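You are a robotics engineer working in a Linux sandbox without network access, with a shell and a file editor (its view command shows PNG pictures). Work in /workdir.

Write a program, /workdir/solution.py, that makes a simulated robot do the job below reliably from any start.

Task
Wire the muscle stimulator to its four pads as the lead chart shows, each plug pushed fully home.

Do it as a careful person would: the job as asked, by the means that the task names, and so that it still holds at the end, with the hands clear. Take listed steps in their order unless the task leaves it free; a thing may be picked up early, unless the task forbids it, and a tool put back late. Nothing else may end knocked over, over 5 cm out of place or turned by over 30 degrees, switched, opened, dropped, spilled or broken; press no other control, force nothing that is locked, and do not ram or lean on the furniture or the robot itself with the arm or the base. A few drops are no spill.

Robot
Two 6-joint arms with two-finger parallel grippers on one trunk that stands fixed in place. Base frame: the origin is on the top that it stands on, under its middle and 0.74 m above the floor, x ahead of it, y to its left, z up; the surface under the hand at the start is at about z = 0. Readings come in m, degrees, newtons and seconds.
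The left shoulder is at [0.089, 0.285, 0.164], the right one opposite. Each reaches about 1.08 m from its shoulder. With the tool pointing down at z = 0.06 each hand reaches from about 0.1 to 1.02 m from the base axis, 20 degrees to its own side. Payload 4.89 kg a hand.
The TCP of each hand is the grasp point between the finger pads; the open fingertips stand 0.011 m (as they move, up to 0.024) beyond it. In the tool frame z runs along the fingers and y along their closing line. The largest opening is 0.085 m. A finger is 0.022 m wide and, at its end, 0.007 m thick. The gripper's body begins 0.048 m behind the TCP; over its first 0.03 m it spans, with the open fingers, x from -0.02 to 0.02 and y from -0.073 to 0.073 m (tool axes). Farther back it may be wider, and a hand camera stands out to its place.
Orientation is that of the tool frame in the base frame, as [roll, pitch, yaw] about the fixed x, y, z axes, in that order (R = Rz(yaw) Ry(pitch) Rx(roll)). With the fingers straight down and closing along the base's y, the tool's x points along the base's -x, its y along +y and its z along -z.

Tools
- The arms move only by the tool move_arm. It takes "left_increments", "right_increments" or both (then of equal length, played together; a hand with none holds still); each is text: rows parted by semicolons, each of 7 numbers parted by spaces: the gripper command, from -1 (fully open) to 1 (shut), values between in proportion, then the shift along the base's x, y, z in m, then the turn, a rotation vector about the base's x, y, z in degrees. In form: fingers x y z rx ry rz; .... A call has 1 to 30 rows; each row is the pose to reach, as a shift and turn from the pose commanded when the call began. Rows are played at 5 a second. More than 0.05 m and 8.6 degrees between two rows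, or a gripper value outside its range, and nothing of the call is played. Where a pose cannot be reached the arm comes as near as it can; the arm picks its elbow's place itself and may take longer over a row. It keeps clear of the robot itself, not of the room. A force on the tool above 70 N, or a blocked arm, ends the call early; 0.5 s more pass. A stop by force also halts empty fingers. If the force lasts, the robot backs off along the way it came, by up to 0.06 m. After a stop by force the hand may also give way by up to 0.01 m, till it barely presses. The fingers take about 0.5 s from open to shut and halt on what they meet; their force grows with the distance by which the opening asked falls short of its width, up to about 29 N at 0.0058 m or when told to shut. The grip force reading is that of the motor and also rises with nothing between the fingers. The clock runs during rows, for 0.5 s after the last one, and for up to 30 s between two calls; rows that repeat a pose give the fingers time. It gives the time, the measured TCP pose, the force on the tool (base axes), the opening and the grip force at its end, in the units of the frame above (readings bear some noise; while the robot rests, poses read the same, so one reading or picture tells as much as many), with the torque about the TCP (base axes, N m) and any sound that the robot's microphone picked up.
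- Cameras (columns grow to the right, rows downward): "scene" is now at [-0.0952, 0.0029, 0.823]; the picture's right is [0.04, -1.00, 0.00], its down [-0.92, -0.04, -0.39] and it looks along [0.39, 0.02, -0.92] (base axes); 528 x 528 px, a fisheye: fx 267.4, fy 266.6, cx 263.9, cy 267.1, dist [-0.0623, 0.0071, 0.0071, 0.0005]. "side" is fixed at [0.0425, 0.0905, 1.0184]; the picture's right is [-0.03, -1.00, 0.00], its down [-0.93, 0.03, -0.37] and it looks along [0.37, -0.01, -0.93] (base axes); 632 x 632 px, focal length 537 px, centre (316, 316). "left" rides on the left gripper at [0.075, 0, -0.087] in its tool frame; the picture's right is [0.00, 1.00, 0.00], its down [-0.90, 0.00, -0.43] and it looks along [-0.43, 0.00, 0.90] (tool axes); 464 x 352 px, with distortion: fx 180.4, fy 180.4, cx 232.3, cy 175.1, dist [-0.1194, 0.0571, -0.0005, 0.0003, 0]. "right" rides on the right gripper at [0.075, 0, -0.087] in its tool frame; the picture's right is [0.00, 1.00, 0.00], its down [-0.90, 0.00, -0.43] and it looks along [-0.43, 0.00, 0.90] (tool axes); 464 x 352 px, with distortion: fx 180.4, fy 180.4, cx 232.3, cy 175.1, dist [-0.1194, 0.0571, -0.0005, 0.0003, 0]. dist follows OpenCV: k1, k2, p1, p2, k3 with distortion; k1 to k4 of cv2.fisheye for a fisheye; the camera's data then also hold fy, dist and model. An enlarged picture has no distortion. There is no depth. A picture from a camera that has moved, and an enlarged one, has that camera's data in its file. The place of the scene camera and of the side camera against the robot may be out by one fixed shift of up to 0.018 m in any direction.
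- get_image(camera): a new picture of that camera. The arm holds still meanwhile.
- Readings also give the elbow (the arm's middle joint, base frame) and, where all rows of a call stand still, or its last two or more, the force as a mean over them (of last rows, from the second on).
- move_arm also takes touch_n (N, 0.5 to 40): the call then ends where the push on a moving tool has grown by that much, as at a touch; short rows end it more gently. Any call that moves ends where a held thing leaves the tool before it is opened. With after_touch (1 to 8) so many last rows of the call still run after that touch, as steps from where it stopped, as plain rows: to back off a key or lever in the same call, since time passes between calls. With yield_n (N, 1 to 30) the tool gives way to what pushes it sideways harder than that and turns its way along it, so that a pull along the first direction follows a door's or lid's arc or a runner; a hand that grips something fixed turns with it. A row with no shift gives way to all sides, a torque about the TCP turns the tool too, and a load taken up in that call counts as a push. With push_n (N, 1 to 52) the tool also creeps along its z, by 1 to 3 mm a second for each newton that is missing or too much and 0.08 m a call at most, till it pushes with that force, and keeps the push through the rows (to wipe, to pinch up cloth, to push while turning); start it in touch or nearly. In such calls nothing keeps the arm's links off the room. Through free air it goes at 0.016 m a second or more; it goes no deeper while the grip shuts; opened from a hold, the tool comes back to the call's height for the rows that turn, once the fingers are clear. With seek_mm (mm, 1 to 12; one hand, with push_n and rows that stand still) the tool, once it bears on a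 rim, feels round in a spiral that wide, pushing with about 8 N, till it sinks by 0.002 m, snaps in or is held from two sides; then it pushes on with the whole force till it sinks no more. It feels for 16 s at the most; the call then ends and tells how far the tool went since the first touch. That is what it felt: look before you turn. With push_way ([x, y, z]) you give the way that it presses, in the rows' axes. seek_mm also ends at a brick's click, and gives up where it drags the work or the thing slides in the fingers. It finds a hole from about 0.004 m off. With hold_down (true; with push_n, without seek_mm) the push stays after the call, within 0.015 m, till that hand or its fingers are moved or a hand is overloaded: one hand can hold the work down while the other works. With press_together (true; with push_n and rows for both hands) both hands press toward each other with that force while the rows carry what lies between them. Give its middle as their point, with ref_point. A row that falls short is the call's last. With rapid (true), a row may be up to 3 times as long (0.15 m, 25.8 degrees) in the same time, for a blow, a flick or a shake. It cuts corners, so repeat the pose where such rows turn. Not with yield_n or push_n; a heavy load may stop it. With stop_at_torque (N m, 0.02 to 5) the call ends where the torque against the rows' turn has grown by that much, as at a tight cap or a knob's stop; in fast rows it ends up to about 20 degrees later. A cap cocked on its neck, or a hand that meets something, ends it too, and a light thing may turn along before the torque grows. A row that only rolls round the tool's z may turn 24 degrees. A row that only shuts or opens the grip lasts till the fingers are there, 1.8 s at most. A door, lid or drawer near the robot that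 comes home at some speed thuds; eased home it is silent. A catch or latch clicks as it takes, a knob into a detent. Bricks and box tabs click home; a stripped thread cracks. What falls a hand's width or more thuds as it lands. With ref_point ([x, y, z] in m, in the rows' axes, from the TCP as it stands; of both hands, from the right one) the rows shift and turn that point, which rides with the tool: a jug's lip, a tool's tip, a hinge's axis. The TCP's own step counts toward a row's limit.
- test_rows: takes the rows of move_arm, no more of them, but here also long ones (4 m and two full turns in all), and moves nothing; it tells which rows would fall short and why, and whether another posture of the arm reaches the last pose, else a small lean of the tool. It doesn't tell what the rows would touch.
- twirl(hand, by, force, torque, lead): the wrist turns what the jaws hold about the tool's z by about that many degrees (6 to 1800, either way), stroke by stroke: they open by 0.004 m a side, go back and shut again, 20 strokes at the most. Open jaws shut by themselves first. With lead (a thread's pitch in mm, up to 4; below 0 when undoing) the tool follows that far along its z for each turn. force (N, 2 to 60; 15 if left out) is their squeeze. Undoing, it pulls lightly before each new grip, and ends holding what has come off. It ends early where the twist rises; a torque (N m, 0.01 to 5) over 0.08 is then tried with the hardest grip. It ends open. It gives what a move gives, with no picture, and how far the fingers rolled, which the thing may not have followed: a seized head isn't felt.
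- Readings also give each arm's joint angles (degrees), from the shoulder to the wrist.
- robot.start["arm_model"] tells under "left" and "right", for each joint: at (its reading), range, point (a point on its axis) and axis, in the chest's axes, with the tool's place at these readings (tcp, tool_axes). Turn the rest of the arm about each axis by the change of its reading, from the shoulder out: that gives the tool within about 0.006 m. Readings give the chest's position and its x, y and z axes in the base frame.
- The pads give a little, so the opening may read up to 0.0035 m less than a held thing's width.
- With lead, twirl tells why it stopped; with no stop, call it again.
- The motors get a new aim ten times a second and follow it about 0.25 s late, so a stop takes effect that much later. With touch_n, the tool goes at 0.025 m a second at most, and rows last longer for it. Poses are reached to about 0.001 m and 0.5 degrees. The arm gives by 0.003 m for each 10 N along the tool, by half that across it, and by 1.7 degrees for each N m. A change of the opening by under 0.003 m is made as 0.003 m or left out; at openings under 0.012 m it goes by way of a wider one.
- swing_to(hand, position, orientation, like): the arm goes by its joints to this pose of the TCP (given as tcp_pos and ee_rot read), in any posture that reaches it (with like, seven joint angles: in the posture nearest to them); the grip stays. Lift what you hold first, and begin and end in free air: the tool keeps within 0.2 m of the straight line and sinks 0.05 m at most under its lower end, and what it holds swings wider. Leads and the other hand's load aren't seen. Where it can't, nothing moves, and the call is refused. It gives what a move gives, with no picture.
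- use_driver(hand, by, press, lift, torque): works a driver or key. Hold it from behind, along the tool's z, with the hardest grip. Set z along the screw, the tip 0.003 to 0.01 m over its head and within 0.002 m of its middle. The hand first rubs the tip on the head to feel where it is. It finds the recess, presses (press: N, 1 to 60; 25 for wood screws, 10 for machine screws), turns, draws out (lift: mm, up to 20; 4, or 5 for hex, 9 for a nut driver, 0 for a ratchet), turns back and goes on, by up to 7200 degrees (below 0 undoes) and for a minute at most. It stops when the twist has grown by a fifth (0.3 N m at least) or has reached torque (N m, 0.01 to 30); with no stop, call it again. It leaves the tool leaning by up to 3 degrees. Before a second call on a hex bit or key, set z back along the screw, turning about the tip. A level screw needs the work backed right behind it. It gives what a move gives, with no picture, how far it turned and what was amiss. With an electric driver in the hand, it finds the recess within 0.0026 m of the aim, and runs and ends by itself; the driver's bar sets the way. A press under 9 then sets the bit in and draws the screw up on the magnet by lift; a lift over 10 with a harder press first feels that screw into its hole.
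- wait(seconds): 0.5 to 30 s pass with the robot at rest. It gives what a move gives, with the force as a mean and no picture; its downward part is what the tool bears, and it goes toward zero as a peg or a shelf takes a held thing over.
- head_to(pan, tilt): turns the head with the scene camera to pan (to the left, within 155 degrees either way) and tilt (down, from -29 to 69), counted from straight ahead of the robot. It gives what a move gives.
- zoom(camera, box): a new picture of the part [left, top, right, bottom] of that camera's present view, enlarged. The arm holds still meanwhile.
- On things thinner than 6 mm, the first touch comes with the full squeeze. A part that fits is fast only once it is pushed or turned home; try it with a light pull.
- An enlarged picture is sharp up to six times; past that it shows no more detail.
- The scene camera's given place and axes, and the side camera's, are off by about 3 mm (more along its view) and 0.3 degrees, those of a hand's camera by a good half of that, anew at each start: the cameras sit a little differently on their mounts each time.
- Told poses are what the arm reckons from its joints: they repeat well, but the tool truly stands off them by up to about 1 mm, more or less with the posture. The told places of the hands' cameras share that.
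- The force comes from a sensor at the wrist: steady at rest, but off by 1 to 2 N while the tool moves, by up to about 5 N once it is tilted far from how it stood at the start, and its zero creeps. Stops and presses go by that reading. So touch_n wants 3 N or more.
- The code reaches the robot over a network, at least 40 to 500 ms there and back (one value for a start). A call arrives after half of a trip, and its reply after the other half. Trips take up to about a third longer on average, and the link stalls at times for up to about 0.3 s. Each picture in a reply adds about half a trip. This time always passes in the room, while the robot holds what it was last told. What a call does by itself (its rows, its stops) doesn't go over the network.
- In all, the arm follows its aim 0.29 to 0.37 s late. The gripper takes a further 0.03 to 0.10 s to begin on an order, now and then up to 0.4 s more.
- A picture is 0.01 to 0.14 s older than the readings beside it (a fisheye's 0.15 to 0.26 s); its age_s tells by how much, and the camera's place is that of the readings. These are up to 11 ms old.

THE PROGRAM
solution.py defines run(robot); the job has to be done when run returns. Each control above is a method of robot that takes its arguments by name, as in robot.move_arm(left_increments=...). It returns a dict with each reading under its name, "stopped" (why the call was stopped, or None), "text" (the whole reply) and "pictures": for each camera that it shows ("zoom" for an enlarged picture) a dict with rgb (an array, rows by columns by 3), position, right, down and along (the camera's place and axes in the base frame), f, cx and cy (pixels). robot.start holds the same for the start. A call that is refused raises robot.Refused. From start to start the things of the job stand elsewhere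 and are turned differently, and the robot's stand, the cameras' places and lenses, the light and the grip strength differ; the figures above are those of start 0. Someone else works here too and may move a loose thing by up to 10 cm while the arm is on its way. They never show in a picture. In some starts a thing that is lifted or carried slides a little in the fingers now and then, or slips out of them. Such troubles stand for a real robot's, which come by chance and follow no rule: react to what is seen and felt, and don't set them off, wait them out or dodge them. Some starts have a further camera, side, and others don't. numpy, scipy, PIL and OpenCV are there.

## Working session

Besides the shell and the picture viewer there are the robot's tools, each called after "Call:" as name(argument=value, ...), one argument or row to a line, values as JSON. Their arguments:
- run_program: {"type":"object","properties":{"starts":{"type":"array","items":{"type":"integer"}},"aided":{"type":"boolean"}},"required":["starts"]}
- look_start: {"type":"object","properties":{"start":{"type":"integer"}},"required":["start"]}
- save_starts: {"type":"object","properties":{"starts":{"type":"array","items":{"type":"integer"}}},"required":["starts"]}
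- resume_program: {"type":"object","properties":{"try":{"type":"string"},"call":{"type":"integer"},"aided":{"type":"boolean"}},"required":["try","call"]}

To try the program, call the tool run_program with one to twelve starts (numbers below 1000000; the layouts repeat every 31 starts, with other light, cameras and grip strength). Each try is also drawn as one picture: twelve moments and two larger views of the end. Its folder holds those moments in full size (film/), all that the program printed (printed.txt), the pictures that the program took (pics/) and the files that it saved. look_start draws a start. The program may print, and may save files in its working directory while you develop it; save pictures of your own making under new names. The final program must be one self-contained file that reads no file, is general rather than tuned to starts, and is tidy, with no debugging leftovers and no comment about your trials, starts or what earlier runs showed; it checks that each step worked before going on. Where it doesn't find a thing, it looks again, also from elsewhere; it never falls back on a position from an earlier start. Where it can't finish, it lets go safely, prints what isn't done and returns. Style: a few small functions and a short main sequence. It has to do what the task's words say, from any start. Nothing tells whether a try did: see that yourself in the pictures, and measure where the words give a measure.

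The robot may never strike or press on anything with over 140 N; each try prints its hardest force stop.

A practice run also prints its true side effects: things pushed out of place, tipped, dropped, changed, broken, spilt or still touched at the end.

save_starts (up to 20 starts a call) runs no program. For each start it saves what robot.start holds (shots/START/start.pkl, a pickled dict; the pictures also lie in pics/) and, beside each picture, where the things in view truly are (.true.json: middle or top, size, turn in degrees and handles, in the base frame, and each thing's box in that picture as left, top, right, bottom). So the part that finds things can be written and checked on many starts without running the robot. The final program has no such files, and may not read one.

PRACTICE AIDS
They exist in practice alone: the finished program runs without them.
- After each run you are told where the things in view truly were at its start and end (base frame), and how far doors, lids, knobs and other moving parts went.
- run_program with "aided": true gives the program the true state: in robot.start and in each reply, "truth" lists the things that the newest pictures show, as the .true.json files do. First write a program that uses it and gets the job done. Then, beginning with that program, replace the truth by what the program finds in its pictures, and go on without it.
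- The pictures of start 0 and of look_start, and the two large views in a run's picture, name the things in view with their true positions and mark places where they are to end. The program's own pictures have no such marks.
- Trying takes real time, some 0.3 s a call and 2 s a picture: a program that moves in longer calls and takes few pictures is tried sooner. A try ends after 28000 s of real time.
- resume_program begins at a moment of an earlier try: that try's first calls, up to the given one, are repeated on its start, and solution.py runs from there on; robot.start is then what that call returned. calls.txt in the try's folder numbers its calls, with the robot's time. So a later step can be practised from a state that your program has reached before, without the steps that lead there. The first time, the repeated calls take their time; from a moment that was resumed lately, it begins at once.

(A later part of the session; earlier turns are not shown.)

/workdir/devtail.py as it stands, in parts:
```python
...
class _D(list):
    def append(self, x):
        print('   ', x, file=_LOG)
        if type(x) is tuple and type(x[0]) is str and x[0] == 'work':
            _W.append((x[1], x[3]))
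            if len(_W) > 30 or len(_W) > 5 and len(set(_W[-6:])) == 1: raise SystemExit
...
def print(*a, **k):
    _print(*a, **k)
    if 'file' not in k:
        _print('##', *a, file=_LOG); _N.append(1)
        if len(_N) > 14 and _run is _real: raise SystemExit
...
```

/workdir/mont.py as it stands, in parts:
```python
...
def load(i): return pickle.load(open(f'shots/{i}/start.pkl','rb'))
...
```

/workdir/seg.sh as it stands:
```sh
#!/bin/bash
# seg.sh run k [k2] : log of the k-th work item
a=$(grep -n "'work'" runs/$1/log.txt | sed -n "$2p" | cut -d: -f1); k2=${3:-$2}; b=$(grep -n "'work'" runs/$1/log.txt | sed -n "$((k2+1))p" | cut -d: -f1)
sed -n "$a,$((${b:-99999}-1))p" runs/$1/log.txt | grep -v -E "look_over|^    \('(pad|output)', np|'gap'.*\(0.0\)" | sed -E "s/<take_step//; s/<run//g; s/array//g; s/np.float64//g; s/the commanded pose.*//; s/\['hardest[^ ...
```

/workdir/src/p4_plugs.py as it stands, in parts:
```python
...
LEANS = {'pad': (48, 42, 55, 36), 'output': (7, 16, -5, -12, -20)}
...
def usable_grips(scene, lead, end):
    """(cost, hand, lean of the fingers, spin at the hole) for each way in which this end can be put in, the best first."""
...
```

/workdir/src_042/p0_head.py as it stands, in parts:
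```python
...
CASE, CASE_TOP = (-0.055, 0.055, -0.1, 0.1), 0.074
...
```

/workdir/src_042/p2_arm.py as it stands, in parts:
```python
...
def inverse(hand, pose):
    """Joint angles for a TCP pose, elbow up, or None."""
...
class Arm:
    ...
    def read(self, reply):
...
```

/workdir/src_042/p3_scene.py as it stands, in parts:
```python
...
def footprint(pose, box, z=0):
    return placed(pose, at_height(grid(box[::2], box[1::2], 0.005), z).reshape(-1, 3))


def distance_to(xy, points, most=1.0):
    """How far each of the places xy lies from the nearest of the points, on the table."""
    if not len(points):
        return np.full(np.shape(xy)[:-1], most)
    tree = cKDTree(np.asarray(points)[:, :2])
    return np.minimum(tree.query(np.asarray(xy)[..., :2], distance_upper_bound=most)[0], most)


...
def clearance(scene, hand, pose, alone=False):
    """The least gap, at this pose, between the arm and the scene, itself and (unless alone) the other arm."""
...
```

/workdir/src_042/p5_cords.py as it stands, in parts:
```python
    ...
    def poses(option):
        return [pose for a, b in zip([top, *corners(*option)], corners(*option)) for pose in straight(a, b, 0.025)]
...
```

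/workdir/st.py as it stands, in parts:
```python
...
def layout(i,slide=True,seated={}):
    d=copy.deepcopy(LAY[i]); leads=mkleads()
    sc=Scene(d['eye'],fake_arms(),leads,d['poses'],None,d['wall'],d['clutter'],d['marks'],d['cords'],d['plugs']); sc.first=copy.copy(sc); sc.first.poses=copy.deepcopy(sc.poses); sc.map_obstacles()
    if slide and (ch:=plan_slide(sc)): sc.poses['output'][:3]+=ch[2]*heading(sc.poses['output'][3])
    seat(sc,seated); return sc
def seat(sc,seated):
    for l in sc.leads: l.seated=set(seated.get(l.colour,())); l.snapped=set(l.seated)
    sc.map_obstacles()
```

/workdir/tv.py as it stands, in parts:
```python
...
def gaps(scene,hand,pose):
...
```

```bash
cd /workdir && W=190 ./seg.sh 042_start51 7; cat sv.py tv.py tv1.py st.py
```

```text
 ('work', 'red', ['output'], 'plug_in', ([ 0.4755, -0.032 , 0. , 340. ]), ('output', 'right', -20))
137 t303 travel<pick_plug<plug_in r [ 0.4634 -0.0022 0.1702] [176, 18, -28] F [0.5, 0.2, 0.5] w 0.0263 0.0 
138 t304 travel<pick_plug<plug_in r [ 0.4931 -0.0389 0.1109] [-180, 20, -20] F [-0.1, 0.1, 0.4] w 0.0263 0.1 
139 z049 look<sight<pick_plug right real 410
140 t306 come_down<pick_plug<plug_in r [ 0.4679 -0.0282 0.0476] [180, 20, -14] F [0.0, -0.3, 0.9] w 0.0263 0.1 
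141 t308 come_down<pick_plug<plug_in r [ 0.463 -0.0272 0.026 ] [180, 20, -14] F [0.3, -0.3, 0.8] w 0.0263 0.1 
142 z050 look<pick_plug<plug_in right real 413
 ('plug', 0.94, ([-2.9113, -0.7311, -1.6765, -0.5454, -0.8818, 0.0304]))
 ('hold', ([0.0158, 0. , 0.0174]), ([ 0.9402, 0. , -0.3407]))
143 t309 grip<take<pick_plug r [ 0.4633 -0.0271 0.0266] [180, 20, -14] F [0.3, 0.2, 2.4] w 0.0115 41.0 
144 t311 pick_plug<plug_in r [ 0.463 -0.0271 0.1061] [180, 20, -14] F [0.2, -0.3, -0.5] w 0.0115 40.8 
145 z051 look<check_hold<pick_plug right real 417
 ('plug', 0.82, ([ 0.0511, -0.9691, -0.3004, -0.1041, 0.096 , -0.0565]))
 ('aside', 0.96, 1.11, 0.1)
146 t316 travel<carry<plug_in r [0.2422 0.3305 0.332 ] [-154, 18, 24] F [-0.3, 0.2, 0.3] w 0.0115 40.3 
147 t318 travel<carry<plug_in r [0.2648 0.4584 0.1884] [-154, 18, 24] F [-0.1, 0.0, 0.5] w 0.0115 40.4 
148 z052 look<carry<plug_in right real 430
 ('flat', (1.0), ([ 0.3116, 0.4493, -0.0012, 13.481 , -0.0641, -0.049 ]))
149 t320 take_aim<plug_in r [0.233 0.4901 0.1225] [-153, 18, 22] F [-0.4, 0.1, 0.1] w 0.0115 41.0 
150 z053 look<take_aim<plug_in right real 437
 ('flat', (1.0), ([ 0.3119, 0.449 , -0.0013, 13.3912, 0.0885, -0.2464]))
151 z054 look<check_hold<plug_in right real 438
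 ('plug', 0.73, ([ 0.2174, 0.6828, -0.1482, -0.0424, 0.0374, -0.0465]))
 ('aside', 0.43, 0.53, 0.2)
 ('duck', (0.024), 0.014)
152 t324 plug_in r [0.1968 0.4801 0.0542] [-154, 18, 22] F [-0.8, 0.1, 0.0] w 0.0115 40.9 
153 t325 find_hole<plug_in r [0.2064 0.4829 0.0548] [-154, 18, 22] F [-0.4, 0.0, 0.5] w 0.0115 40.7 
154 t328 find_hole<plug_in r [0.2125 0.4843 0.0546] [-154, 18, 22] F [-1.8, -1.2, 0.6] w 0.0115 40.3 row 10 (right hand): TOUCH; the
 ('peck', (0, 0), 3.8, (([0.016 , 0.0005, 0.0173]), ([ 0.9402, 0. , -0.3407])))
155 t335 travel<brace<push_home l [0.3998 0.1762 0.4914] [154, -9, -127] F [0.4, -0.4, 0.3] w 0.0115 0.2 
156 t338 travel<brace<push_home l [0.3641 0.5361 0.1608] [145, 0, -90] F [1.1, -0.4, -0.1] w 0.0115 0.1 
157 t340 brace<push_home<plug_in l [0.3302 0.5363 0.1116] [145, 0, -90] F [0.8, -0.4, -0.1] w 0.0115 0.1 
158 t343 bear_down<push_home<plug_in l [0.3333 0.5365 0.0899] [145, 0, -90] F [3.3, -0.6, 31.6] w 0.0163 10.1 
159 t345 bear_down<push_home<plug_in l [0.3332 0.5365 0.09 ] [145, 0, -90] F [11.2, 1.2, 33.6] w 0.0163 10.5 
160 t347 push<push_home<plug_in r [0.2162 0.4855 0.0546] [-154, 18, 21] F [-1.6, -1.4, -1.4] w 0.0115 40.7 oF [11.1, 1.3, 33.5] row 9 (right hand): TOUCH; the 
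 ('pushed', 7.9, ([-6.1428, -0.0207, -0.0486]))
161 t348 grip<push_home<plug_in r [0.216 0.4859 0.0555] [-154, 18, 22] F [-1.9, -0.3, 1.5] w 0.0163 0.1 oF [11.1, 1.1, 33.7] 
162 t350 grip<push_home<plug_in r [0.216 0.4858 0.0554] [-154, 18, 22] F [-1.9, -0.6, 2.4] w 0.0118 40.8 oF [11.1, 1.4, 33.2] 
163 t352 bear_down<push_home<plug_in l [0.3332 0.5365 0.09 ] [145, 0, -90] F [10.6, 0.9, 36.4] w 0.0163 10.6 
164 t354 push<push_home<plug_in r [0.2166 0.4864 0.0552] [-154, 18, 21] F [-2.3, -0.5, 1.0] w 0.0115 40.6 oF [10.6, 1.3, 36.4] row 8 (right hand): TOUCH; the 
 ('pushed', 8.5, ([-5.5171, -0.845 , -0.297 ]))
165 t355 grip<push_home<plug_in r [0.216 0.4863 0.0559] [-154, 18, 22] F [-3.4, -1.2, 1.2] w 0.0166 0.3 oF [10.8, 1.1, 36.6] 
166 t356 grip<push_home<plug_in r [0.2161 0.4859 0.0558] [-154, 18, 22] F [-4.7, -2.8, 1.2] w 0.0118 41.5 oF [10.8, 0.9, 36.9] 
167 t359 bear_down<push_home<plug_in l [0.3331 0.5365 0.09 ] [145, 0, -90] F [11.0, 0.9, 36.8] w 0.0163 10.3 oF [-4.1, -2.3, 1.4] 
168 t362 push<push_home<plug_in r [0.2167 0.4862 0.0553] [-154, 18, 21] F [-1.9, 1.7, 1.5] w 0.0118 40.6 oF [10.9, 1.0, 36.6] row 10 (right hand): TOUCH; the
 ('pushed', 8.5, ([-5.4666, -0.6224, -0.4867]))
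169 t364 bear_down<draw_out<plug_in l [0.3331 0.5365 0.09 ] [145, 0, -90] F [12.1, 1.2, 30.5] w 0.0163 10.4 
170 t366 draw_out<plug_in r [0.2081 0.4833 0.0543] [-153, 18, 23] F [0.2, -0.1, 0.7] w 0.0115 41.1 oF [11.6, 1.7, 30.2] 
## red lead: the right arm did not get there: None
171 t367 ease_off<withdraw l [0.3272 0.5345 0.1015] [145, 0, -90] F [0.7, -0.6, -0.4] w 0.0118 0.6 row 3 (left hand): the held thing left the tool; 
172 t368 ease_off<withdraw l [0.3616 0.5345 0.151 ] [145, 0, -90] F [0.7, -0.5, -0.3] w 0.0118 0.0 
173 t369 grip<let_go<withdraw r [0.2082 0.4833 0.054 ] [-153, 18, 23] F [-0.1, -0.4, 0.7] w 0.0255 0.0 
174 t371 let_go<withdraw r [0.2289 0.4677 0.1668] [-153, 18, 23] F [-0.5, -0.3, 0.2] w 0.0255 0.2 
175 t381 travel<park<withdraw l [0.3098 0.1241 0.5365] [162, -12, -153] F [0.9, -0.6, 0.0] w 0.0118 0.0 
176 t385 travel<park<withdraw l [-0.0394 0.214 0.6714] [180, 0, 100] F [0.1, -0.3, 0.3] w 0.0118 0.0 
177 t390 travel<park<withdraw r [ 0.0446 -0.0889 0.6641] [176, 5, -93] F [0.2, 0.9, 0.0] w 0.0255 0.0 
178 t392 travel<park<withdraw r [-0.04 -0.2134 0.6719] [-180, 0, -100] F [0.9, 0.2, 0.2] w 0.0255 0.0 
182 z058 look<check_seats<survey scene real 536
 ('flat', (1.0), ([ 0.3109, 0.4458, 0.0015, 13.5442, -0.1359, -0.1515]))
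 ('seat', 'red', 0.0, 3.0, 0.0)
## red lead: there is no room to move it
 ('landing', 'left', ([ 0.5115, 0.6775, 0. , 160. ]), (0, 0), (0.24244389371829722), (([ 0.14, 0.06, 0. , -30. ]), 90))
 ('state', {'red': ['pad'], 'blue': [], 'yellow': [], 'green': []})
# sv.py run item... : top views of the surveys before these work items
from tv1 import *
import re
def state(run,k):
    L=open(f'runs/{run}/log.txt').read().split('\n'); W=[i for i,l in enumerate(L) if "'work'" in l]+[len(L)-1]; i=W[k-1]
    Zs=[(j,int(re.search(r' z(\d+)',L[j]).group(1))) for j in range(i) if 'look<look_over<survey' in L[j]][-3:]
    if "'state'" in L[i-1] or i==len(L)-1 and any("'state'" in l for l in L):
        return scene_of(run,Zs[0][1],eval(L[i-1].strip())[1] if "'state'" in L[i-1] else {c:['pad','output'] for c in HUES})
    seated={}; end=None; fl=0
    for l in L[Zs[0][0]:i]:
        if "('flat'" in l:
            y=eval(re.search(r'array\((\[.*\])\)',l).group(1)); end=y
        m=re.search(r"'seat', '(\w+)', ([-\d.]+)",l)
        if m and float(m.group(2))>0.4: seated.setdefault(m.group(1),[]).append(end)
    sc,pics=scene_of(run,Zs[0][1])
    seated={c:['pad' if abs(y[1]-sc.poses['pad'][1])<0.05 else 'output' for y in v] for c,v in seated.items()}
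    return scene_of(run,Zs[0][1],seated)
if __name__=='__main__':
    ims=[]; run=sys.argv[1]
    for a in sys.argv[2:]:
        if ':' in a: run,a=a.split(':')
        sc,pics=state(run,int(a)); im=draw(sc,pics)[20:,70:680].copy(); cv2.putText(im,f'{run} {a}',(3,14),0,0.5,(255,255,0),1); ims.append(im)
    show(ims,2 if len(ims)<7 else 3)
import pickle,time,glob
exec(''.join(open(f).read() for f in sorted(glob.glob('src/p[0-8]*.py'))))
np.set_printoptions(precision=1,suppress=True,linewidth=200)
def P(run,n): return pickle.load(open(f'runs/{run}/{n}.pkl','rb'))
def survey_data(i):
    D=[P(f'012_start{i}',f's{k}') for k in (0,1,2,3)]; T={}
    for d in D:
        for t in d['truth']: T[(t['name'],tuple(t['centre']))]=t
    return [d['pic'] for d in D[1:]],list(T.values())
def show(ims,cols,name='v/m.png'):
    ims=[np.uint8(np.clip(i,0,255)) for i in ims]; ims=[np.dstack([i]*3) if i.ndim==2 else i for i in ims]
    H=max(i.shape[0] for i in ims);W=max(i.shape[1] for i in ims)
    ims=[cv2.copyMakeBorder(i,0,H-i.shape[0]+2,0,W-i.shape[1]+2,0) for i in ims]
    while len(ims)%cols: ims.append(ims[0]*0)
    cv2.imwrite(name,np.vstack([np.hstack(ims[i:i+cols]) for i in range(0,len(ims),cols)])[...,::-1])
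def vis(V): return np.exp(V)*150-12
def Z(run,n): return P(run,f'z{n:03d}')
def scene_of(run,n,seated={}):
    from tv1 import FakeHead,mkleads
    leads=mkleads()
    for l in leads: l.seated=set(seated.get(l.colour,())); l.snapped=set(l.seated)
    chart=[z for z in (Z(run,k) for k in range(1,6)) if z['who'].startswith('look<look_at_chart')][-1]['pic']
    import re
    m=re.search(r"'shift', array\(\[(.*?)\]",open(f'runs/{run}/log.txt').read()); sh=np.array(eval('['+m.group(1)+']')) if m else 0
    pics=[dict(p,position=p['position']+sh) for p in (Z(run,n+k)['pic'] for k in range(3))]; chart=dict(chart,position=chart['position']+sh)
    return survey(FakeHead(pics,chart),fake_arms(),leads),pics
def gaps(scene,hand,pose):
    q=inverse(hand,pose)
    if q is None: return None
    (_, links, base), tool = forward(hand, q), hand_balls(pose); balls = np.vstack([tool, links])
    g=[scene.wall - 0.005 - (balls[:, 1] + balls[:, 3]).max(), np.subtract(*np.vstack([tool[~FINGER_BALLS], links])[:, 2:].T).min() + 0.01]
    for tree, top in scene.obstacles: g.append((np.hypot(tree.query(balls[:, :2])[0], np.maximum(balls[:, 2] - top, 0)) - balls[:, 3]).min())
    for ours, theirs, kept in ((balls[:len(tool) + 6], base, 0.036), (tool, links[-9:], 0.03),(tool, links[8:14], 0.03), (balls, scene.arms[OTHER[hand]].balls, 0.028),(balls,POST_BALLS,0)):
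        g.append((cdist(ours[:, :3], theirs[:, :3]) - ours[:, 3:] - theirs[:, 3]).min() - kept)
    return np.round(q).astype(int).tolist(),np.round(np.array(g)*1e3).astype(int).tolist()
def tcp(z,h='right'): return np.array(z['read'][h+'_tcp_pos']),Rotation.from_euler('xyz',z['read'][h+'_ee_rot'],degrees=True).as_matrix()

class FakeArm(Arm):
    def __init__(s,hand): s.hand=hand; s.heard=''; s.taken_at=s.anchor=None; s.bracing=False; s.width=0.012; s.opening=GAPE; s.force=np.zeros(3); s.rows=0; s.set(forward(hand,PARK)[0])
    def set(s,pose): s.pose=s.told=pose; s.q=inverse(s.hand,pose); s.balls=arm_balls(s.hand,s.q)
    def play(s,poses,**o):
        s.rows+=len(poses); s.set(poses[-1]); s.force=np.array([0,0,o.get('push_n',0.)]); return True
def fake_arms(): return {h:FakeArm(h) for h in MIRROR}
check_seats=lambda *a: None
from tv import *
import tv
import sys
def draw(scene,pics,z=0.004):
    step=0.002; xy=grid((0,-0.5),(0.66,1.0),step); im=np.ascontiguousarray(np.uint8(np.clip(vis(top_view(pics,at_height(xy,z)))*1.1,0,255))[::-1,::-1])
    def px(p): return (int(round((1.0-p[1])/step)),int(round((0.66-p[0])/step)))
    for p in scene.clutter: cv2.circle(im,px(p),0,(255,0,255),-1)
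    cv2.line(im,px((0,scene.wall)),px((0.66,scene.wall)),(255,0,255),1)
    for c in HUES:
        for p in scene.cords[c]: cv2.line(im,px(p[:3]-0.004*heading(p[3])),px(p[:3]+0.004*heading(p[3])),(0,0,0),1)
        for p in scene.plugs[c]: cv2.circle(im,px(p),5,(255,255,255),1); cv2.line(im,px(p),px(p[:3]+0.035*heading(p[3])),(0,255,255),1)
    for pose,box in ((scene.poses['pad'],BOARD),(scene.poses['output'],CASE)):
        cv2.polylines(im,[np.int32([px(placed(pose,[u,v,0])) for u,v in ((box[0],box[2]),(box[1],box[2]),(box[1],box[3]),(box[0],box[3]))])],True,(255,128,0),1)
    return im
class FakeHead(Head):
    def __init__(s,pics,chart=None): s.pics=list(pics); s.chart=chart; s.first=None
    def look_over(s,*a): return s.pics.pop(0)
    def behind_chart(s,xy): return np.zeros(xy.shape[:-1],bool) if s.chart is None else Head.behind_chart(s,xy)
def mkleads(): return [Lead('red',0,'C',2),Lead('blue',1,'B',1),Lead('yellow',2,'D',3),Lead('green',3,'A',0)]
def chartpic(pics):
    for p in pics:
        try: find_bars(p); return p
        except Trouble: pass
if __name__=='__main__':
    ims=[]
    for i in map(int,sys.argv[1:]):
        pics,T=survey_data(i); t0=time.time(); sc=survey(FakeHead(pics,chartpic(pics)),fake_arms(),mkleads()); ims.append(draw(sc,pics)); print(i,round(time.time()-t0,1),round(sc.wall,3),[len(sc.cords[c]) for c in HUES],[len(sc.plugs[c]) for c in HUES])
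    show(ims,2)
# offline helpers: layouts -> scenes
from tv1 import *
import pickle, copy
LAY=pickle.load(open('lay.pkl','rb'))
def layout(i,slide=True,seated={}):
    d=copy.deepcopy(LAY[i]); leads=mkleads()
    sc=Scene(d['eye'],fake_arms(),leads,d['poses'],None,d['wall'],d['clutter'],d['marks'],d['cords'],d['plugs']); sc.first=copy.copy(sc); sc.first.poses=copy.deepcopy(sc.poses); sc.map_obstacles()
    if slide and (ch:=plan_slide(sc)): sc.poses['output'][:3]+=ch[2]*heading(sc.poses['output'][3])
    seat(sc,seated); return sc
def seat(sc,seated):
    for l in sc.leads: l.seated=set(seated.get(l.colour,())); l.snapped=set(l.seated)
    sc.map_obstacles()
```

```bash
cd /workdir && python sv.py 042_start51 1 7 8 15 && ls runs/042_start51 | head -20
```

```text
calls.txt
film
film.png
log.txt
pics
printed.txt
solution.py
z001.pkl
z002.pkl
z003.pkl
z004.pkl
z005.pkl
z006.pkl
z007.pkl
z008.pkl
z009.pkl
z010.pkl
z011.pkl
z012.pkl
z013.pkl
```

View /workdir/v/m.png

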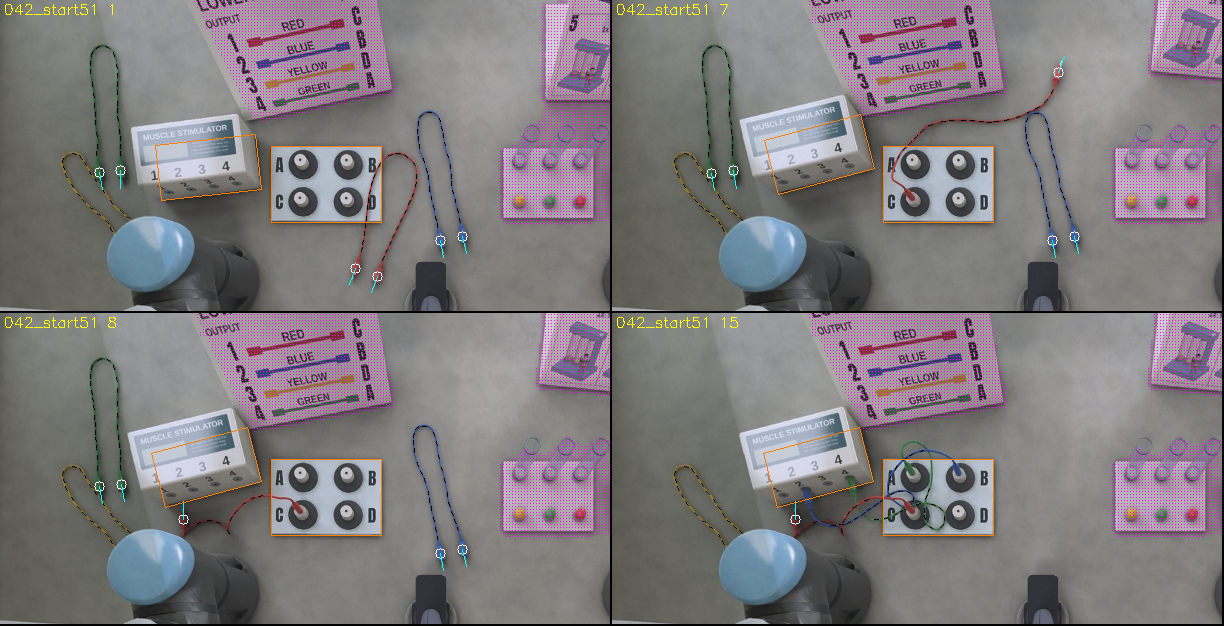

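```bash
cd /workdir && cat > q.py <<'EOF'
import glob,re
rows=[]
for f in sorted(glob.glob('runs/0[34]*/log.txt')):
    if int(f.split('/')[1][:3])<33: continue
    L=open(f).read().split('\n'); W=[i for i,l in enumerate(L) if "'work'" in l]+[len(L)]
    for k,(a,b) in enumerate(zip(W,W[1:]),1):
        m=re.search(r"'work', '(\w+)'.*'plug_in'.*\('output', '(\w+)', (-?\d+)\)",L[a])
        if not m: continue
        seg=L[a:b]; pushes=[l for l in seg if ' push<push_home' in l and 'TOUCH' in l or ' push<push_home' in l]
        d=[float(re.search(r"'pushed', ([-\d.]+)",l).group(1)) for l in seg if "'pushed'" in l]
        if not d: continue
        ori=re.search(r"\] (\[[-\d, ]+\]) F",pushes[0]).group(1)
        rows.append((int(m.group(3)),m.group(2),f.split('/')[1],k,m.group(1),ori,d,any('snap' in l for l in seg)))
for r in sorted(rows):
    if r[0]<0 or not r[-1]: print(r)
import collections
print(collections.Counter((r[0],r[1],r[-1]) for r in rows))
EOF
python q.py; cat st1.py
```

```text
from st import *
for i in map(int,sys.argv[1:]):
    sc=layout(i); print('layout',i,sc.poses['pad'][[0,1,3]].round(2).tolist(),sc.poses['output'][[0,1,3]].round(3).tolist(),flush=True)
    for l in sc.leads:
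        row=[]
        for name,seated in (('none',{}),('all',{m.colour:('pad','output') for m in sc.leads if m is not l}|{l.colour:('pad',)})):
            seat(sc,seated)
            try: g=usable_grips(sc,l,'output'); row.append(' '.join(f'{h[0]}{le}:{c*1e3:.0f}' for c,h,le,s in g))
            except Trouble: row.append('NONE')
        print('  ',l.output+1,' | '.join(row),flush=True)Traceback (most recent call last):
  File "/workdir/q.py", line 12, in <module>
    ori=re.search(r"\] (\[[-\d, ]+\]) F",pushes[0]).group(1)
                                         ~~~~~~^^^
IndexError: list index out of range
```

```bash
cd /workdir && sed -i "s/if not d: continue/if not d or not pushes: continue/" q.py && python q.py; python st1.py 20 14 5 6 19
```

```text
(-20, 'left', '034_start20', 4, 'red', '[148, 18, 0]', [11.3, 13.4], True)
(-20, 'left', '035_start20', 5, 'red', '[159, 19, 0]', [12.9, 15.0], True)
(-20, 'left', '042_start45', 10, 'green', '[164, 19, -12]', [13.6], True)
(-20, 'left', '042_start45', 14, 'blue', '[-180, 20, -6]', [13.7], True)
(-20, 'right', '035_start20', 14, 'blue', '[-154, 18, 16]', [8.3, 10.0, 11.9], False)
(-20, 'right', '042_start51', 7, 'red', '[-154, 18, 21]', [7.9, 8.5, 8.5], False)
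(-20, 'right', '042_start51', 14, 'blue', '[-159, 19, 21]', [9.7, 10.3, 11.2, 9.2, 9.3, 11.8], False)
(-12, 'left', '034_start14', 4, 'green', '[165, 12, 2]', [13.3], True)
(-12, 'left', '035_start12', 18, 'yellow', '[180, 13, 2]', [13.3], True)
(-12, 'left', '042_start15', 2, 'red', '[180, 12, 4]', [11.2, 13.6], True)
(-12, 'left', '042_start16', 8, 'red', '[149, 11, -4]', [11.1, 12.7, 14.7], True)
(-12, 'left', '042_start45', 17, 'yellow', '[-180, 12, -6]', [13.7], True)
(-12, 'right', '035_start4', 9, 'green', '[-180, 12, 10]', [10.7, 11.1, 12.8], True)
(-12, 'right', '042_start18', 6, 'green', '[-140, 10, 14]', [11.6, 14.3], True)
(-5, 'left', '035_start12', 3, 'red', '[180, 6, 4]', [12.6, 15.9], True)
(-5, 'left', '035_start12', 19, 'blue', '[175, 6, 2]', [12.7, 18.0, 21.7], False)
(-5, 'left', '035_start14', 8, 'red', '[150, 4, 3]', [16.5, 21.1, 26.9], False)
(-5, 'left', '035_start14', 15, 'blue', '[180, 5, -2]', [10.6, 14.3], True)
(-5, 'left', '035_start14', 18, 'yellow', '[175, 5, -3]', [13.1], True)
(-5, 'left', '040_start12', 3, 'blue', '[170, 6, 1]', [10.2, 11.9, 14.4], False)
(-5, 'left', '041_start12', 1, 'blue', '[170, 6, 2]', [13.0, 14.4], True)
(-5, 'left', '042_start16', 18, 'yellow', '[180, 6, 2]', [8.1, 13.4], True)
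(-5, 'left', '042_start45', 5, 'red', '[151, 5, 0]', [20.2, 23.9, 28.6], False)
(-5, 'right', '034_start20', 6, 'blue', '[-140, 4, 13]', [13.2], True)
(-5, 'right', '034_start20', 9, 'green', '[-165, 6, 12]', [10.0, 14.1], True)
(-5, 'right', '034_start20', 13, 'yellow', '[-155, 5, 13]', [11.3, 13.3], True)
(-5, 'right', '034_start9', 3, 'green', '[-155, 5, 8]', [12.2, 14.1], True)
(-5, 'right', '035_start14', 12, 'green', '[-155, 4, -6]', [16.0, 18.7, 22.6], False)
(-5, 'right', '042_start16', 11, 'green', '[-155, 6, 5]', [13.8], True)
(-5, 'right', '042_start16', 15, 'blue', '[-165, 6, 4]', [9.2, 13.5], True)
Counter({(7, 'right', True): 15, (-5, 'right', True): 6, (-12, 'left', True): 5, (7, 'left', True): 5, (-5, 'left', True): 5, (-20, 'left', True): 4, (-5, 'left', False): 4, (-20, 'right', False): 3, (-12, 'right', True): 2, (-5, 'right', False): 1})
layout 20 [0.25, 0.21, 0.0] [0.314, 0.449, 6.0]
   1 l-20:8 l-12:8 l-5:10 | l-20:8 l-12:8 l-5:14
   2 l-20:12 | r-5:23 r-20:26
   3 l-20:10 r-12:12 r7:13 r-20:13 l7:15 | r-12:12 r-20:13
   4 l7:5 r7:6 l16:8 r-12:10 r-5:11 r-20:11 r16:16 | r-12:10 r-5:11 r-20:11 l7:13
layout 14 [0.27, 0.2, 3.0] [0.334, 0.442, 3.0]
   1 l-5:4 l-12:7 l-20:8 l7:13 | l-5:7 l-12:8 l-20:9 l7:13
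   2 l-20:9 l-12:11 r-20:13 | l-20:9 l-12:11 r-20:13
   3 l-12:8 l-20:9 r-5:11 r-12:12 r-20:12 l7:15 | l-12:8 l-20:9 r-5:11 r-12:12 r-20:12
   4 r-5:4 r-12:6 r-20:10 l16:12 r7:13 r16:13 | r-5:4 r-12:6 r-20:10 l16:12 r16:13 r7:13
layout 5 [0.23, 0.16, 6.0] [0.345, 0.402, 3.0]
   1 l-12:6 l-20:7 l-5:15 | l-12:6 l-20:7 l-5:15
   2 r7:6 l-12:8 l-20:9 r-12:12 r-20:12 l7:15 | l-12:8 l-20:9 r-12:12 r-20:12
   3 r7:2 l7:5 l-12:8 r-5:8 l16:9 l-20:9 r-12:10 r16:11 r-20:11 | r7:6 l-12:8 r-5:8 l-20:9 r-12:10 r-20:11
   4 r7:1 l7:2 r-5:4 l16:5 r16:6 r-12:8 r-20:9 l-12:12 | r7:1 l7:2 r-5:4 r16:6 l16:7 r-12:8 r-20:9 l-12:12
layout 6 [0.25, 0.26, 3.0] [0.335, 0.49, -3.0]
   1 l7:2 l16:3 l-5:6 l-12:8 l-20:9 | l7:2 l16:3 l-5:6 l-12:8 l-20:9
   2 l7:4 l-5:7 l16:8 l-12:8 l-20:9 | l-5:7 l-12:8 l-20:9 l7:10
   3 l-20:9 l-12:9 r-20:13 | l-20:9 l-12:9 r-20:13
   4 r-12:6 r-20:10 l-20:13 r-5:14 | r-12:6 r-20:10 l-20:13
layout 19 [0.23, 0.1, -9.0] [0.339, 0.352, 0.0]
   1 l-12:8 r-5:9 l-20:9 r7:10 r-12:12 | l-12:8 r-5:9 l-20:9 r-12:12
   2 r7:2 l7:5 r-5:7 l-12:8 r-12:9 l-20:9 r-20:9 l16:12 r16:14 | r7:5 r-5:7 l-12:8 r-12:9 l-20:9 r-20:9
   3 r7:2 l7:2 r16:4 l16:5 r-5:6 r-12:8 l-5:9 r-20:9 l-12:9 l-20:11 | r7:3 r16:6 r-5:6 r-12:8 l-5:9 r-20:9 l7:9 l-12:9 l-20:11
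   4 r7:0 l7:1 r16:2 l16:3 l-5:4 r-5:4 l-12:6 r-12:6 l-20:7 r-20:7 | r7:0 l7:1 r16:2 l16:3 l-5:4 r-5:4 l-12:6 r-12:6 l-20:7 r-20:7
```

```bash
cd /workdir && cat > q.py <<'EOF'
from st import *
import json
for i in range(21):
    fs=glob.glob(f'shots/{i}/pics/*scene*.true.json')
    if not fs: print(i,'none'); continue
    T=json.load(open(fs[0])); T=T if isinstance(T,list) else T.get('things',T)
    d={t['name']:t for t in T}
    print(i,[(n,np.round(d[n]['centre'][:2],3).tolist(),d[n].get('turn',d[n].get('yaw'))) for n in d if 'stimulator' in n or 'chart' in n or 'board' in n])
print([t for t in T if 'chart' in t['name']])
EOF
python q.py; ls shots
```

```text
0 [('lead chart', [0.585, -0.091], -85.0), ('muscle stimulator', [0.37, 0.195], -82.0)]
1 [('pad board', [0.329, 0.163], -85.0), ('lead chart', [0.548, 0.214], -82.0), ('muscle stimulator', [0.368, 0.42], -80.0)]
2 [('muscle stimulator', [0.346, 0.495], -92.0), ('lead chart', [0.529, 0.222], -88.0)]
3 [('lead chart', [0.622, 0.042], -86.0), ('muscle stimulator', [0.382, 0.198], -96.0)]
4 [('lead chart', [0.586, 0.17], -94.0), ('pad board', [0.179, 0.223], -94.0), ('muscle stimulator', [0.366, 0.416], -80.0)]
5 [('lead chart', [0.499, 0.282], -108.0), ('pad board', [0.236, 0.157], -85.0)]
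6 [('lead chart', [0.491, 0.314], -83.0), ('pad board', [0.243, 0.255], -87.0)]
7 [('lead chart', [0.575, 0.093], -89.0), ('pad board', [0.229, 0.149], -94.0)]
8 [('pad board', [0.34, 0.156], -91.0), ('lead chart', [0.612, 0.179], -84.0)]
9 [('lead chart', [0.62, -0.047], -88.0), ('pad board', [0.265, -0.033], -95.0), ('muscle stimulator', [0.353, 0.219], -85.0)]
10 [('lead chart', [0.578, 0.022], -72.0), ('muscle stimulator', [0.371, 0.191], -96.0), ('pad board', [0.207, -0.01], -91.0)]
11 [('lead chart', [0.575, 0.189], -85.0), ('muscle stimulator', [0.336, 0.394], -89.0), ('pad board', [0.261, 0.154], -94.0)]
12 [('lead chart', [0.594, 0.167], -90.0), ('pad board', [0.322, 0.209], -95.0)]
13 [('muscle stimulator', [0.361, 0.46], -87.0), ('lead chart', [0.61, 0.289], -92.0), ('pad board', [0.285, 0.228], -88.0)]
14 [('lead chart', [0.487, 0.278], -83.0), ('pad board', [0.272, 0.195], -87.0), ('muscle stimulator', [0.332, 0.441], -88.0)]
15 [('muscle stimulator', [0.362, 0.405], -86.0), ('pad board', [0.299, 0.154], -91.0), ('lead chart', [0.598, 0.264], -86.0)]
16 [('lead chart', [0.505, 0.253], -102.0), ('muscle stimulator', [0.328, 0.389], -94.0)]
17 [('lead chart', [0.615, 0.263], -94.0), ('pad board', [0.295, 0.204], -88.0)]
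18 [('lead chart', [0.587, 0.203], -101.0)]
19 [('lead chart', [0.546, 0.176], -101.0), ('pad board', [0.23, 0.103], -99.0), ('muscle stimulator', [0.306, 0.354], -90.0)]
20 [('lead chart', [0.473, 0.238], -78.0), ('pad board', [0.253, 0.209], -90.0)]
[{'name': 'lead chart', 'centre': [0.473, 0.238, 0.089], 'size': [0.3, 0.128, 0.179], 'yaw': -78.0, 'tilt': 0, 'foot_top_z': [0.0, 0.179], 'box': [194, 255, 282, 308]}]
0
1
10
11
12
13
14
15
16
17
18
19
2
20
3
4
5
6
7
8
9
```

```bash
cd /workdir && cat > q.py <<'EOF'
from st import *
import tv
LEANS['output']=(7,-5,-12)
i=int(sys.argv[1])
for dx,dy,dyaw in eval(sys.argv[2]):
    sc=layout(i,False); sc.poses['output'][[0,1,3]]+=[dx,dy,dyaw]; row=[]
    back=distance_to(footprint(sc.poses['output'],CASE),sc.clutter).min()
    for l in sc.leads:
        seat(sc,{m.colour:('pad','output') for m in sc.leads if m is not l}|{l.colour:('pad',)})
        try: g=usable_grips(sc,l,'output'); row.append(' '.join(f'{h[0]}{le}:{c*1e3:.0f}' for c,h,le,s in g[:2]))
        except Trouble: row.append('NONE')
    print(i,sc.poses['output'][[0,1,3]].round(3).tolist(),f'back {back*1e3:.0f}',' | '.join(row),flush=True)
EOF
(python q.py 20 "[(0.03,0,0),(0.045,0,0),(0.06,0,0),(0.045,0,-12),(0.05,0,-20),(0.06,0,-28),(0.03,0.03,0),(0.04,0.03,-12),(0.02,0,15),(0.06,0.03,0),(0.08,0.03,0)]" > a.txt &  python q.py 14 "[(0,0,0),(0.015,0,0),(0.03,0,0),(0.03,0,-10),(0.04,0,-18),(0.05,0,-26),(0.0,0.03,0),(0.0,0,15),(0.05,0,0)]" > b.txt; wait); cat a.txt b.txt
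```

```text
20 [0.316, 0.446, 6.0] back 3 l-12:7 l-5:9 | r-5:23 | r-12:11 | r-5:8 r-12:9
20 [0.331, 0.446, 6.0] back 0 l-12:5 l-5:6 | r-12:19 l-12:23 | r-12:11 r-5:11 | l7:8 r-12:9
20 [0.346, 0.446, 6.0] back 1 l-5:3 l-12:5 | r-12:11 l-12:11 | r-5:8 r-12:10 | r7:5
20 [0.331, 0.446, -6.0] back 3 l7:2 l-5:3 | l-12:9 l-5:10 | r-12:11 | l-5:6 r-5:8
20 [0.336, 0.446, -14.0] back 12 l7:1 l-5:3 | l-5:8 l7:10 | l-12:14 l-5:15 | r-12:7 l-12:10
20 [0.346, 0.446, -22.0] back 13 l-12:8 l-5:9 | l-12:9 | l-12:9 | l-12:14
20 [0.316, 0.476, 6.0] back 24 l7:6 l-5:8 | l-12:19 | r-5:20 r-12:21 | r-5:6 r-12:8
20 [0.326, 0.476, -6.0] back 19 l7:4 l-5:5 | l-5:8 l-12:11 | l-5:24 r-12:25 | r-12:11 l-12:12
20 [0.306, 0.446, 21.0] back 9 NONE | r-5:22 l7:23 | r-5:10 r-12:11 | r-5:6 r7:9
20 [0.346, 0.476, 6.0] back 11 NONE | r-12:11 | r-12:10 | r-5:8 r-12:8
20 [0.366, 0.476, 6.0] back 0 NONE | r-12:11 | r-12:11 r-5:11 | r-5:7
14 [0.334, 0.442, 3.0] back 21 l-5:6 l-12:7 | l-12:10 | l-12:7 r-5:10 | r-5:3 r-12:5
14 [0.349, 0.442, 3.0] back 6 l-5:5 l7:6 | l-12:7 r-12:11 | l-12:7 r-5:9 | r-5:4 r7:5
14 [0.364, 0.442, 3.0] back 1 l-5:6 l-12:7 | l-12:7 l-5:10 | l-5:5 l-12:8 | r7:4 r-5:7
14 [0.364, 0.442, -7.0] back 1 l7:0 l-5:3 | l-5:5 l-12:7 | l-5:7 l-12:10 | r-5:5 r-12:8
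14 [0.374, 0.442, -15.0] back 1 l7:4 l-5:4 | l7:4 l-5:4 | l-5:5 l7:9 | r-12:7 r-5:9
14 [0.384, 0.442, -23.0] back 1 l-5:4 l7:5 | l-5:4 l7:5 | l7:5 l-5:7 | r-12:8
14 [0.334, 0.472, 3.0] back 20 l-5:4 l7:5 | l-12:8 l-5:10 | l-12:10 | r-5:6 l7:8
14 [0.334, 0.442, 18.0] back 2 r7:23 | r-5:11 r-12:11 | r7:7 r-5:7 | r7:1 r-5:5
14 [0.384, 0.442, 3.0] back 0 r-12:11 | r-5:9 r-12:11 | r7:9 | r7:2
```

```bash
cd /workdir && sed -n '168,171p' runs/042_start51/calls.txt | cut -c1-900; grep -n -B3 -A3 "did not get there" runs/042_start16/log.txt runs/042_start45/log.txt | cut -c1-260; grep -n -B3 -A2 "does not bear" runs/042_start13/log.txt | cut -c1-260
```

```text
168 361.6 s move_arm
169 363.9 s move_arm
170 365.7 s move_arm
171 366.9 s move_arm
runs/042_start16/log.txt-240-    ('aside', 0.4, 0.3, -2.0)
runs/042_start16/log.txt-241-    ('duck', np.float64(0.0), 0)
runs/042_start16/log.txt-242-164 t368 plug_in<take_step<run l [0.2547 0.4656 0.1178] [125, 2, -1] F [0.1, 1.4, -3.4] w 0.0116 38.2   
runs/042_start16/log.txt:243:## red lead: the left arm did not get there: None
runs/042_start16/log.txt-244-165 t369 put_back<withdraw<take_step l [0.2547 0.4656 0.1177] [125, 2, -1] F [0.5, 1.3, -3.6] w 0.0116 38.5   
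runs/042_start16/log.txt-245-166 t375 travel<put_back<withdraw l [0.304  0.2353 0.2421] [172, -3, -128] F [0.6, -0.5, 0.2] w 0.0116 37.7   
runs/042_start16/log.txt-246-167 t379 travel<put_back<withdraw l [ 0.143  -0.0208  0.0655] [-180, 5, -160] F [0.4, 0.2, 1.0] w 0.0116 38.0   
--
runs/042_start16/log.txt-559-    ('aside', -0.23, -0.33, 0.1)
runs/042_start16/log.txt-560-    ('duck', np.float64(0.03), 0.014)
runs/042_start16/log.txt-561-382 t809 plug_in<take_step<run l [0.219  0.389  0.0899] [180, 12, 2] F [0.8, -1.9, -1.0] w 0.0116 37.7   
runs/042_start16/log.txt:562:## blue lead: the left arm did not get there: None
runs/042_start16/log.txt-563-383 t810 put_back<withdraw<take_step l [0.2191 0.3889 0.1202] [180, 12, 2] F [0.4, -1.7, -1.6] w 0.0116 37.2   
runs/042_start16/log.txt-564-384 t815 travel<put_back<withdraw l [0.3982 0.1819 0.2617] [-177, 6, -43] F [-0.2, -0.5, -0.3] w 0.0116 37.6   
runs/042_start16/log.txt-565-385 t820 travel<put_back<withdraw l [ 0.4007 -0.0982  0.0658] [-180, 12, -67] F [0.6, -1.4, -0.4] w 0.0116 37.3   
--
runs/042_start45/log.txt-477-    ('plug', 0.72, array([ 0.7735,  0.8773, -0.1621, -0.069 ,  0.0472,  0.0012]))
runs/042_start45/log.txt-478-    ('aside', -1.49, -1.44, 0.8)
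runs/042_start45/log.txt-479-337 t656 plug_in<take_step<run l [0.2375 0.391  0.1019] [165, 11, -10] F [1.1, -0.6, 0.3] w 0.0116 43.6   
runs/042_start45/log.txt:480:## green lead: the left arm did not get there: None
runs/042_start45/log.txt-481-338 t657 put_back<withdraw<take_step l [0.2378 0.3911 0.1324] [165, 11, -10] F [0.7, -0.4, -0.6] w 0.0116 43.7   
runs/042_start45/log.txt-482-339 t662 travel<put_back<withdraw l [0.3086 0.1693 0.163 ] [177, 9, -87] F [0.3, 0.6, -0.4] w 0.0116 43.7   
runs/042_start45/log.txt-483-340 t665 travel<put_back<withdraw l [ 0.164  -0.0585  0.0661] [180, 12, -133] F [-0.2, -0.1, -0.4] w 0.0116 44.0   
174-115 t289 bear_down<push_home<plug_in r [0.3798 0.4538 0.0994] [-176, 16, -89] F [4.6, 0.3, 40.9] w 0.0112 3.2   
175-116 t292 bear_down<push_home<plug_in r [0.3786 0.4536 0.0998] [-176, 16, -89] F [-0.4, -0.7, 2.9] w 0.0128 0.2   row 4 (right hand): the held thing left the tool; the commanded pose is now the
176-117 t293 bear_down<push_home<plug_in r [0.3803 0.4534 0.1006] [-176, 16, -89] F [0.8, -0.7, 1.5] w 0.0124 0.1   row 1 (right hand): the held thing left the tool; the commanded pose is now the
177:## red lead: the right hand does not bear on the stimulator
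178-118 t294 ease_off<withdraw<take_step r [0.3802 0.4533 0.1055] [-176, 16, -89] F [-0.2, -0.4, -0.2] w 0.0124 0.0   
179-119 t296 ease_off<withdraw<take_step r [0.3757 0.437  0.1627] [-176, 16, -89] F [-0.6, -0.2, -0.4] w 0.0124 0.0   
```

```bash
cd /workdir && cat > q.py <<'EOF'
from st import *
sc=layout(20)
for p,r in (([0.2547,0.4656,0.1178],[125,2,-1]),([0.219,0.389,0.0899],[180,12,2]),([0.2375,0.391,0.1019],[165,11,-10])):
    pose=np.array(p),Rotation.from_euler('xyz',r,degrees=True).as_matrix()
    print(gaps(sc,'left',pose),inverse('left',pose).round(1))
sc.arms['left'].set((np.array([0.3331,0.5365,0.09]),Rotation.from_euler('xyz',[145,0,-90],degrees=True).as_matrix()))
for p in ([0.2081,0.4833,0.0543],[0.1968,0.4801,0.0542],[0.2167,0.4862,0.0553]):
    pose=np.array(p),Rotation.from_euler('xyz',[-153,18,23],degrees=True).as_matrix()
    print(gaps(sc,'right',pose),clearance(sc,'right',pose))
EOF
python q.py; W=200 ./seg.sh 042_start16 5 | tail -22 | head -12; grep -n "did not get there" -B9 runs/042_start16/log.txt | tail -10 | cut -c1-200;  grep -n "did not get there" -B11 runs/042_start45/log.txt | cut -c1-200
```

```text
([-75, -11, 139, 74, 80, 100], [168, 104, 140, 15, 159, 173, -9, 37, 136, 426, 271]) [-75.2 -10.5 139.   74.1  79.9  99.6]
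([-31, -47, 153, 96, 96, 151], [367, 98, 48, 37, 77, 109, -2, 61, 138, 269, 24]) [-31.4 -47.2 153.2  95.5  95.9 151.1]
([-41, -40, 149, 90, 89, 130], [338, 105, 36, 18, 89, 116, -6, 47, 140, 242, 3]) [-41.1 -40.3 148.9  90.1  88.9 130.2]
([64, 63, 43, 112, 58, -133], [354, 53, 4, 4, 112, 150, 618, 333, 157, -13, 9]) -0.008331135527654417
([65, 62, 45, 114, 59, -132], [357, 52, 3, 12, 109, 145, 611, 333, 157, -8, 4]) -0.019314195662321614
([64, 64, 41, 111, 58, -133], [351, 54, 5, -3, 115, 153, 623, 332, 157, -16, 13]) -0.00688656335672376
115 z039 look<take_aim<plug_in left real 358
 ('flat', (0.86), ([ 0.3047, 0.1611, 0.0005, 0.0998, -0.0119, -0.2977]))
116 z040 look<check_hold<plug_in left real 359
 ('plug', 0.67, ([-1.0217, -1.2588, -0.0888, -0.0001, -0.116 , 0.0593]))
 ('aside', 1.78, 1.78, -1.0)
117 t264 plug_in l [0.2502 0.1936 0.0716] [-180, 55, -150] F [-1.0, 1.2, 5.3] w 0.0121 38.2 
118 z041 look<cord_in_gap<shed_cords left real 362
119 t266 find_hole<plug_in l [0.2504 0.1937 0.0696] [-180, 55, -150] F [-0.7, 1.0, 5.3] w 0.0121 37.8 
120 t268 find_hole<plug_in l [0.2504 0.1939 0.0653] [-180, 55, -150] F [-0.7, 1.1, 5.7] w 0.0121 37.5 row 7 (left hand): TOUCH; the c
 ('peck', (0, 0), 1.9, (([-0.0033, 0.0018, 0.0238]), ([0.8233, 0. , 0.5676])))
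121 t269 find_hole<plug_in l [0.2496 0.1937 0.0726] [-180, 55, -150] F [-0.4, 1.1, 5.4] w 0.0121 37.6 
122 t270 find_hole<plug_in l [0.2508 0.1937 0.0702] [-180, 55, -150] F [-0.4, 1.0, 5.3] w 0.0121 38.0 
553-    ('flat', np.float64(0.96), array([ 0.3523,  0.387 ,  0.0003,  2.4436, -0.0802,  0.0507]))
554-379 t806 take_aim<plug_in<take_step l [0.2851 0.4074 0.1248] [180, 12, 2] F [1.0, -1.2, -1.1] w 0.0116 38.2   
555-380 z111 look<take_aim<plug_in left real 1214
556-    ('flat', np.float64(0.98), array([ 0.3525,  0.3871,  0.0003,  2.4151, -0.0804, -0.1021]))
557-381 z112 look<check_hold<plug_in left real 1215
558-    ('plug', 0.64, array([ 0.1363,  1.0108, -0.0878, -0.0045, -0.1364, -0.018 ]))
559-    ('aside', -0.23, -0.33, 0.1)
560-    ('duck', np.float64(0.03), 0.014)
561-382 t809 plug_in<take_step<run l [0.219  0.389  0.0899] [180, 12, 2] F [0.8, -1.9, -1.0] w 0.0116 37.7   
562:## blue lead: the left arm did not get there: None
469-332 t652 travel<carry<plug_in l [0.3028 0.4015 0.1916] [165, 11, -9] F [0.6, -0.6, 0.4] w 0.0116 43.8   
470-333 z078 look<carry<plug_in left real 1076
471-    ('output', np.float32(0.79))
472-    ('flat', np.float64(1.0), array([ 0.3477,  0.4414,  0.0011, -6.4562,  0.068 , -0.1662]))
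473-334 t654 take_aim<plug_in<take_step l [0.2751 0.3875 0.1231] [165, 11, -10] F [0.6, -0.2, 0.1] w 0.0116 43.9   
474-335 z079 look<take_aim<plug_in left real 1080
475-    ('flat', np.float64(1.0), array([ 0.3471,  0.4414,  0.0015, -6.3979, -0.1916, -0.2226]))
476-336 z080 look<check_hold<plug_in left real 1080
477-    ('plug', 0.72, array([ 0.7735,  0.8773, -0.1621, -0.069 ,  0.0472,  0.0012]))
478-    ('aside', -1.49, -1.44, 0.8)
479-337 t656 plug_in<take_step<run l [0.2375 0.391  0.1019] [165, 11, -10] F [1.1, -0.6, 0.3] w 0.0116 43.6   
480:## green lead: the left arm did not get there: None
```

```bash
cd /workdir && grep -n -B9 -A1 "does not bear" runs/042_start13/log.txt | cut -c1-220; grep -h "held thing left" runs/0[34]*/log.txt | awk '{print $3}' | sort | uniq -c; grep -h "bear_down" runs/042*/log.txt | awk '{print $(NF>0?1:1)}' | wc -l
```

```text
168-    ('peck', (0, 0), 5.3, (array([0.0051, 0.0006, 0.0187]), array([0.9943, 0.    , 0.1066])))
169-110 t277 travel<brace<push_home r [0.4269 0.2102 0.3469] [-178, 6, -96] F [0.4, -0.2, 0.2] w 0.0121 0.0   
170-111 t279 travel<brace<push_home r [0.3826 0.4387 0.1774] [-177, 15, -90] F [-0.3, 0.2, -0.3] w 0.0121 0.0   
171-112 t281 brace<push_home<plug_in r [0.386  0.4538 0.1192] [-177, 15, -90] F [0.2, -0.1, 0.3] w 0.0121 0.2   
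172-113 t285 bear_down<push_home<plug_in r [0.3835 0.4541 0.0997] [-178, 16, -90] F [-11.5, -7.1, 39.8] w 0.0101 5.3   
173-114 t287 bear_down<push_home<plug_in r [0.3802 0.4538 0.0994] [-176, 16, -89] F [-1.0, 2.7, 40.5] w 0.0104 1.4   
174-115 t289 bear_down<push_home<plug_in r [0.3798 0.4538 0.0994] [-176, 16, -89] F [4.6, 0.3, 40.9] w 0.0112 3.2   
175-116 t292 bear_down<push_home<plug_in r [0.3786 0.4536 0.0998] [-176, 16, -89] F [-0.4, -0.7, 2.9] w 0.0128 0.2   row 4 (right hand): the held thing left the tool; the commanded pose is now the
176-117 t293 bear_down<push_home<plug_in r [0.3803 0.4534 0.1006] [-176, 16, -89] F [0.8, -0.7, 1.5] w 0.0124 0.1   row 1 (right hand): the held thing left the tool; the commanded pose is now the
177:## red lead: the right hand does not bear on the stimulator
178-118 t294 ease_off<withdraw<take_step r [0.3802 0.4533 0.1055] [-176, 16, -89] F [-0.2, -0.4, -0.2] w 0.0124 0.0   
      6 bear_down<push_home<plug_in
      1 ease_off<draw_out<plug_in
     39 ease_off<withdraw<take_step
      3 grip<push_home<plug_in
      2 grip<push_home<push_again
      1 push<push_home<push_again
      1 push_home<plug_in<take_step
104
```

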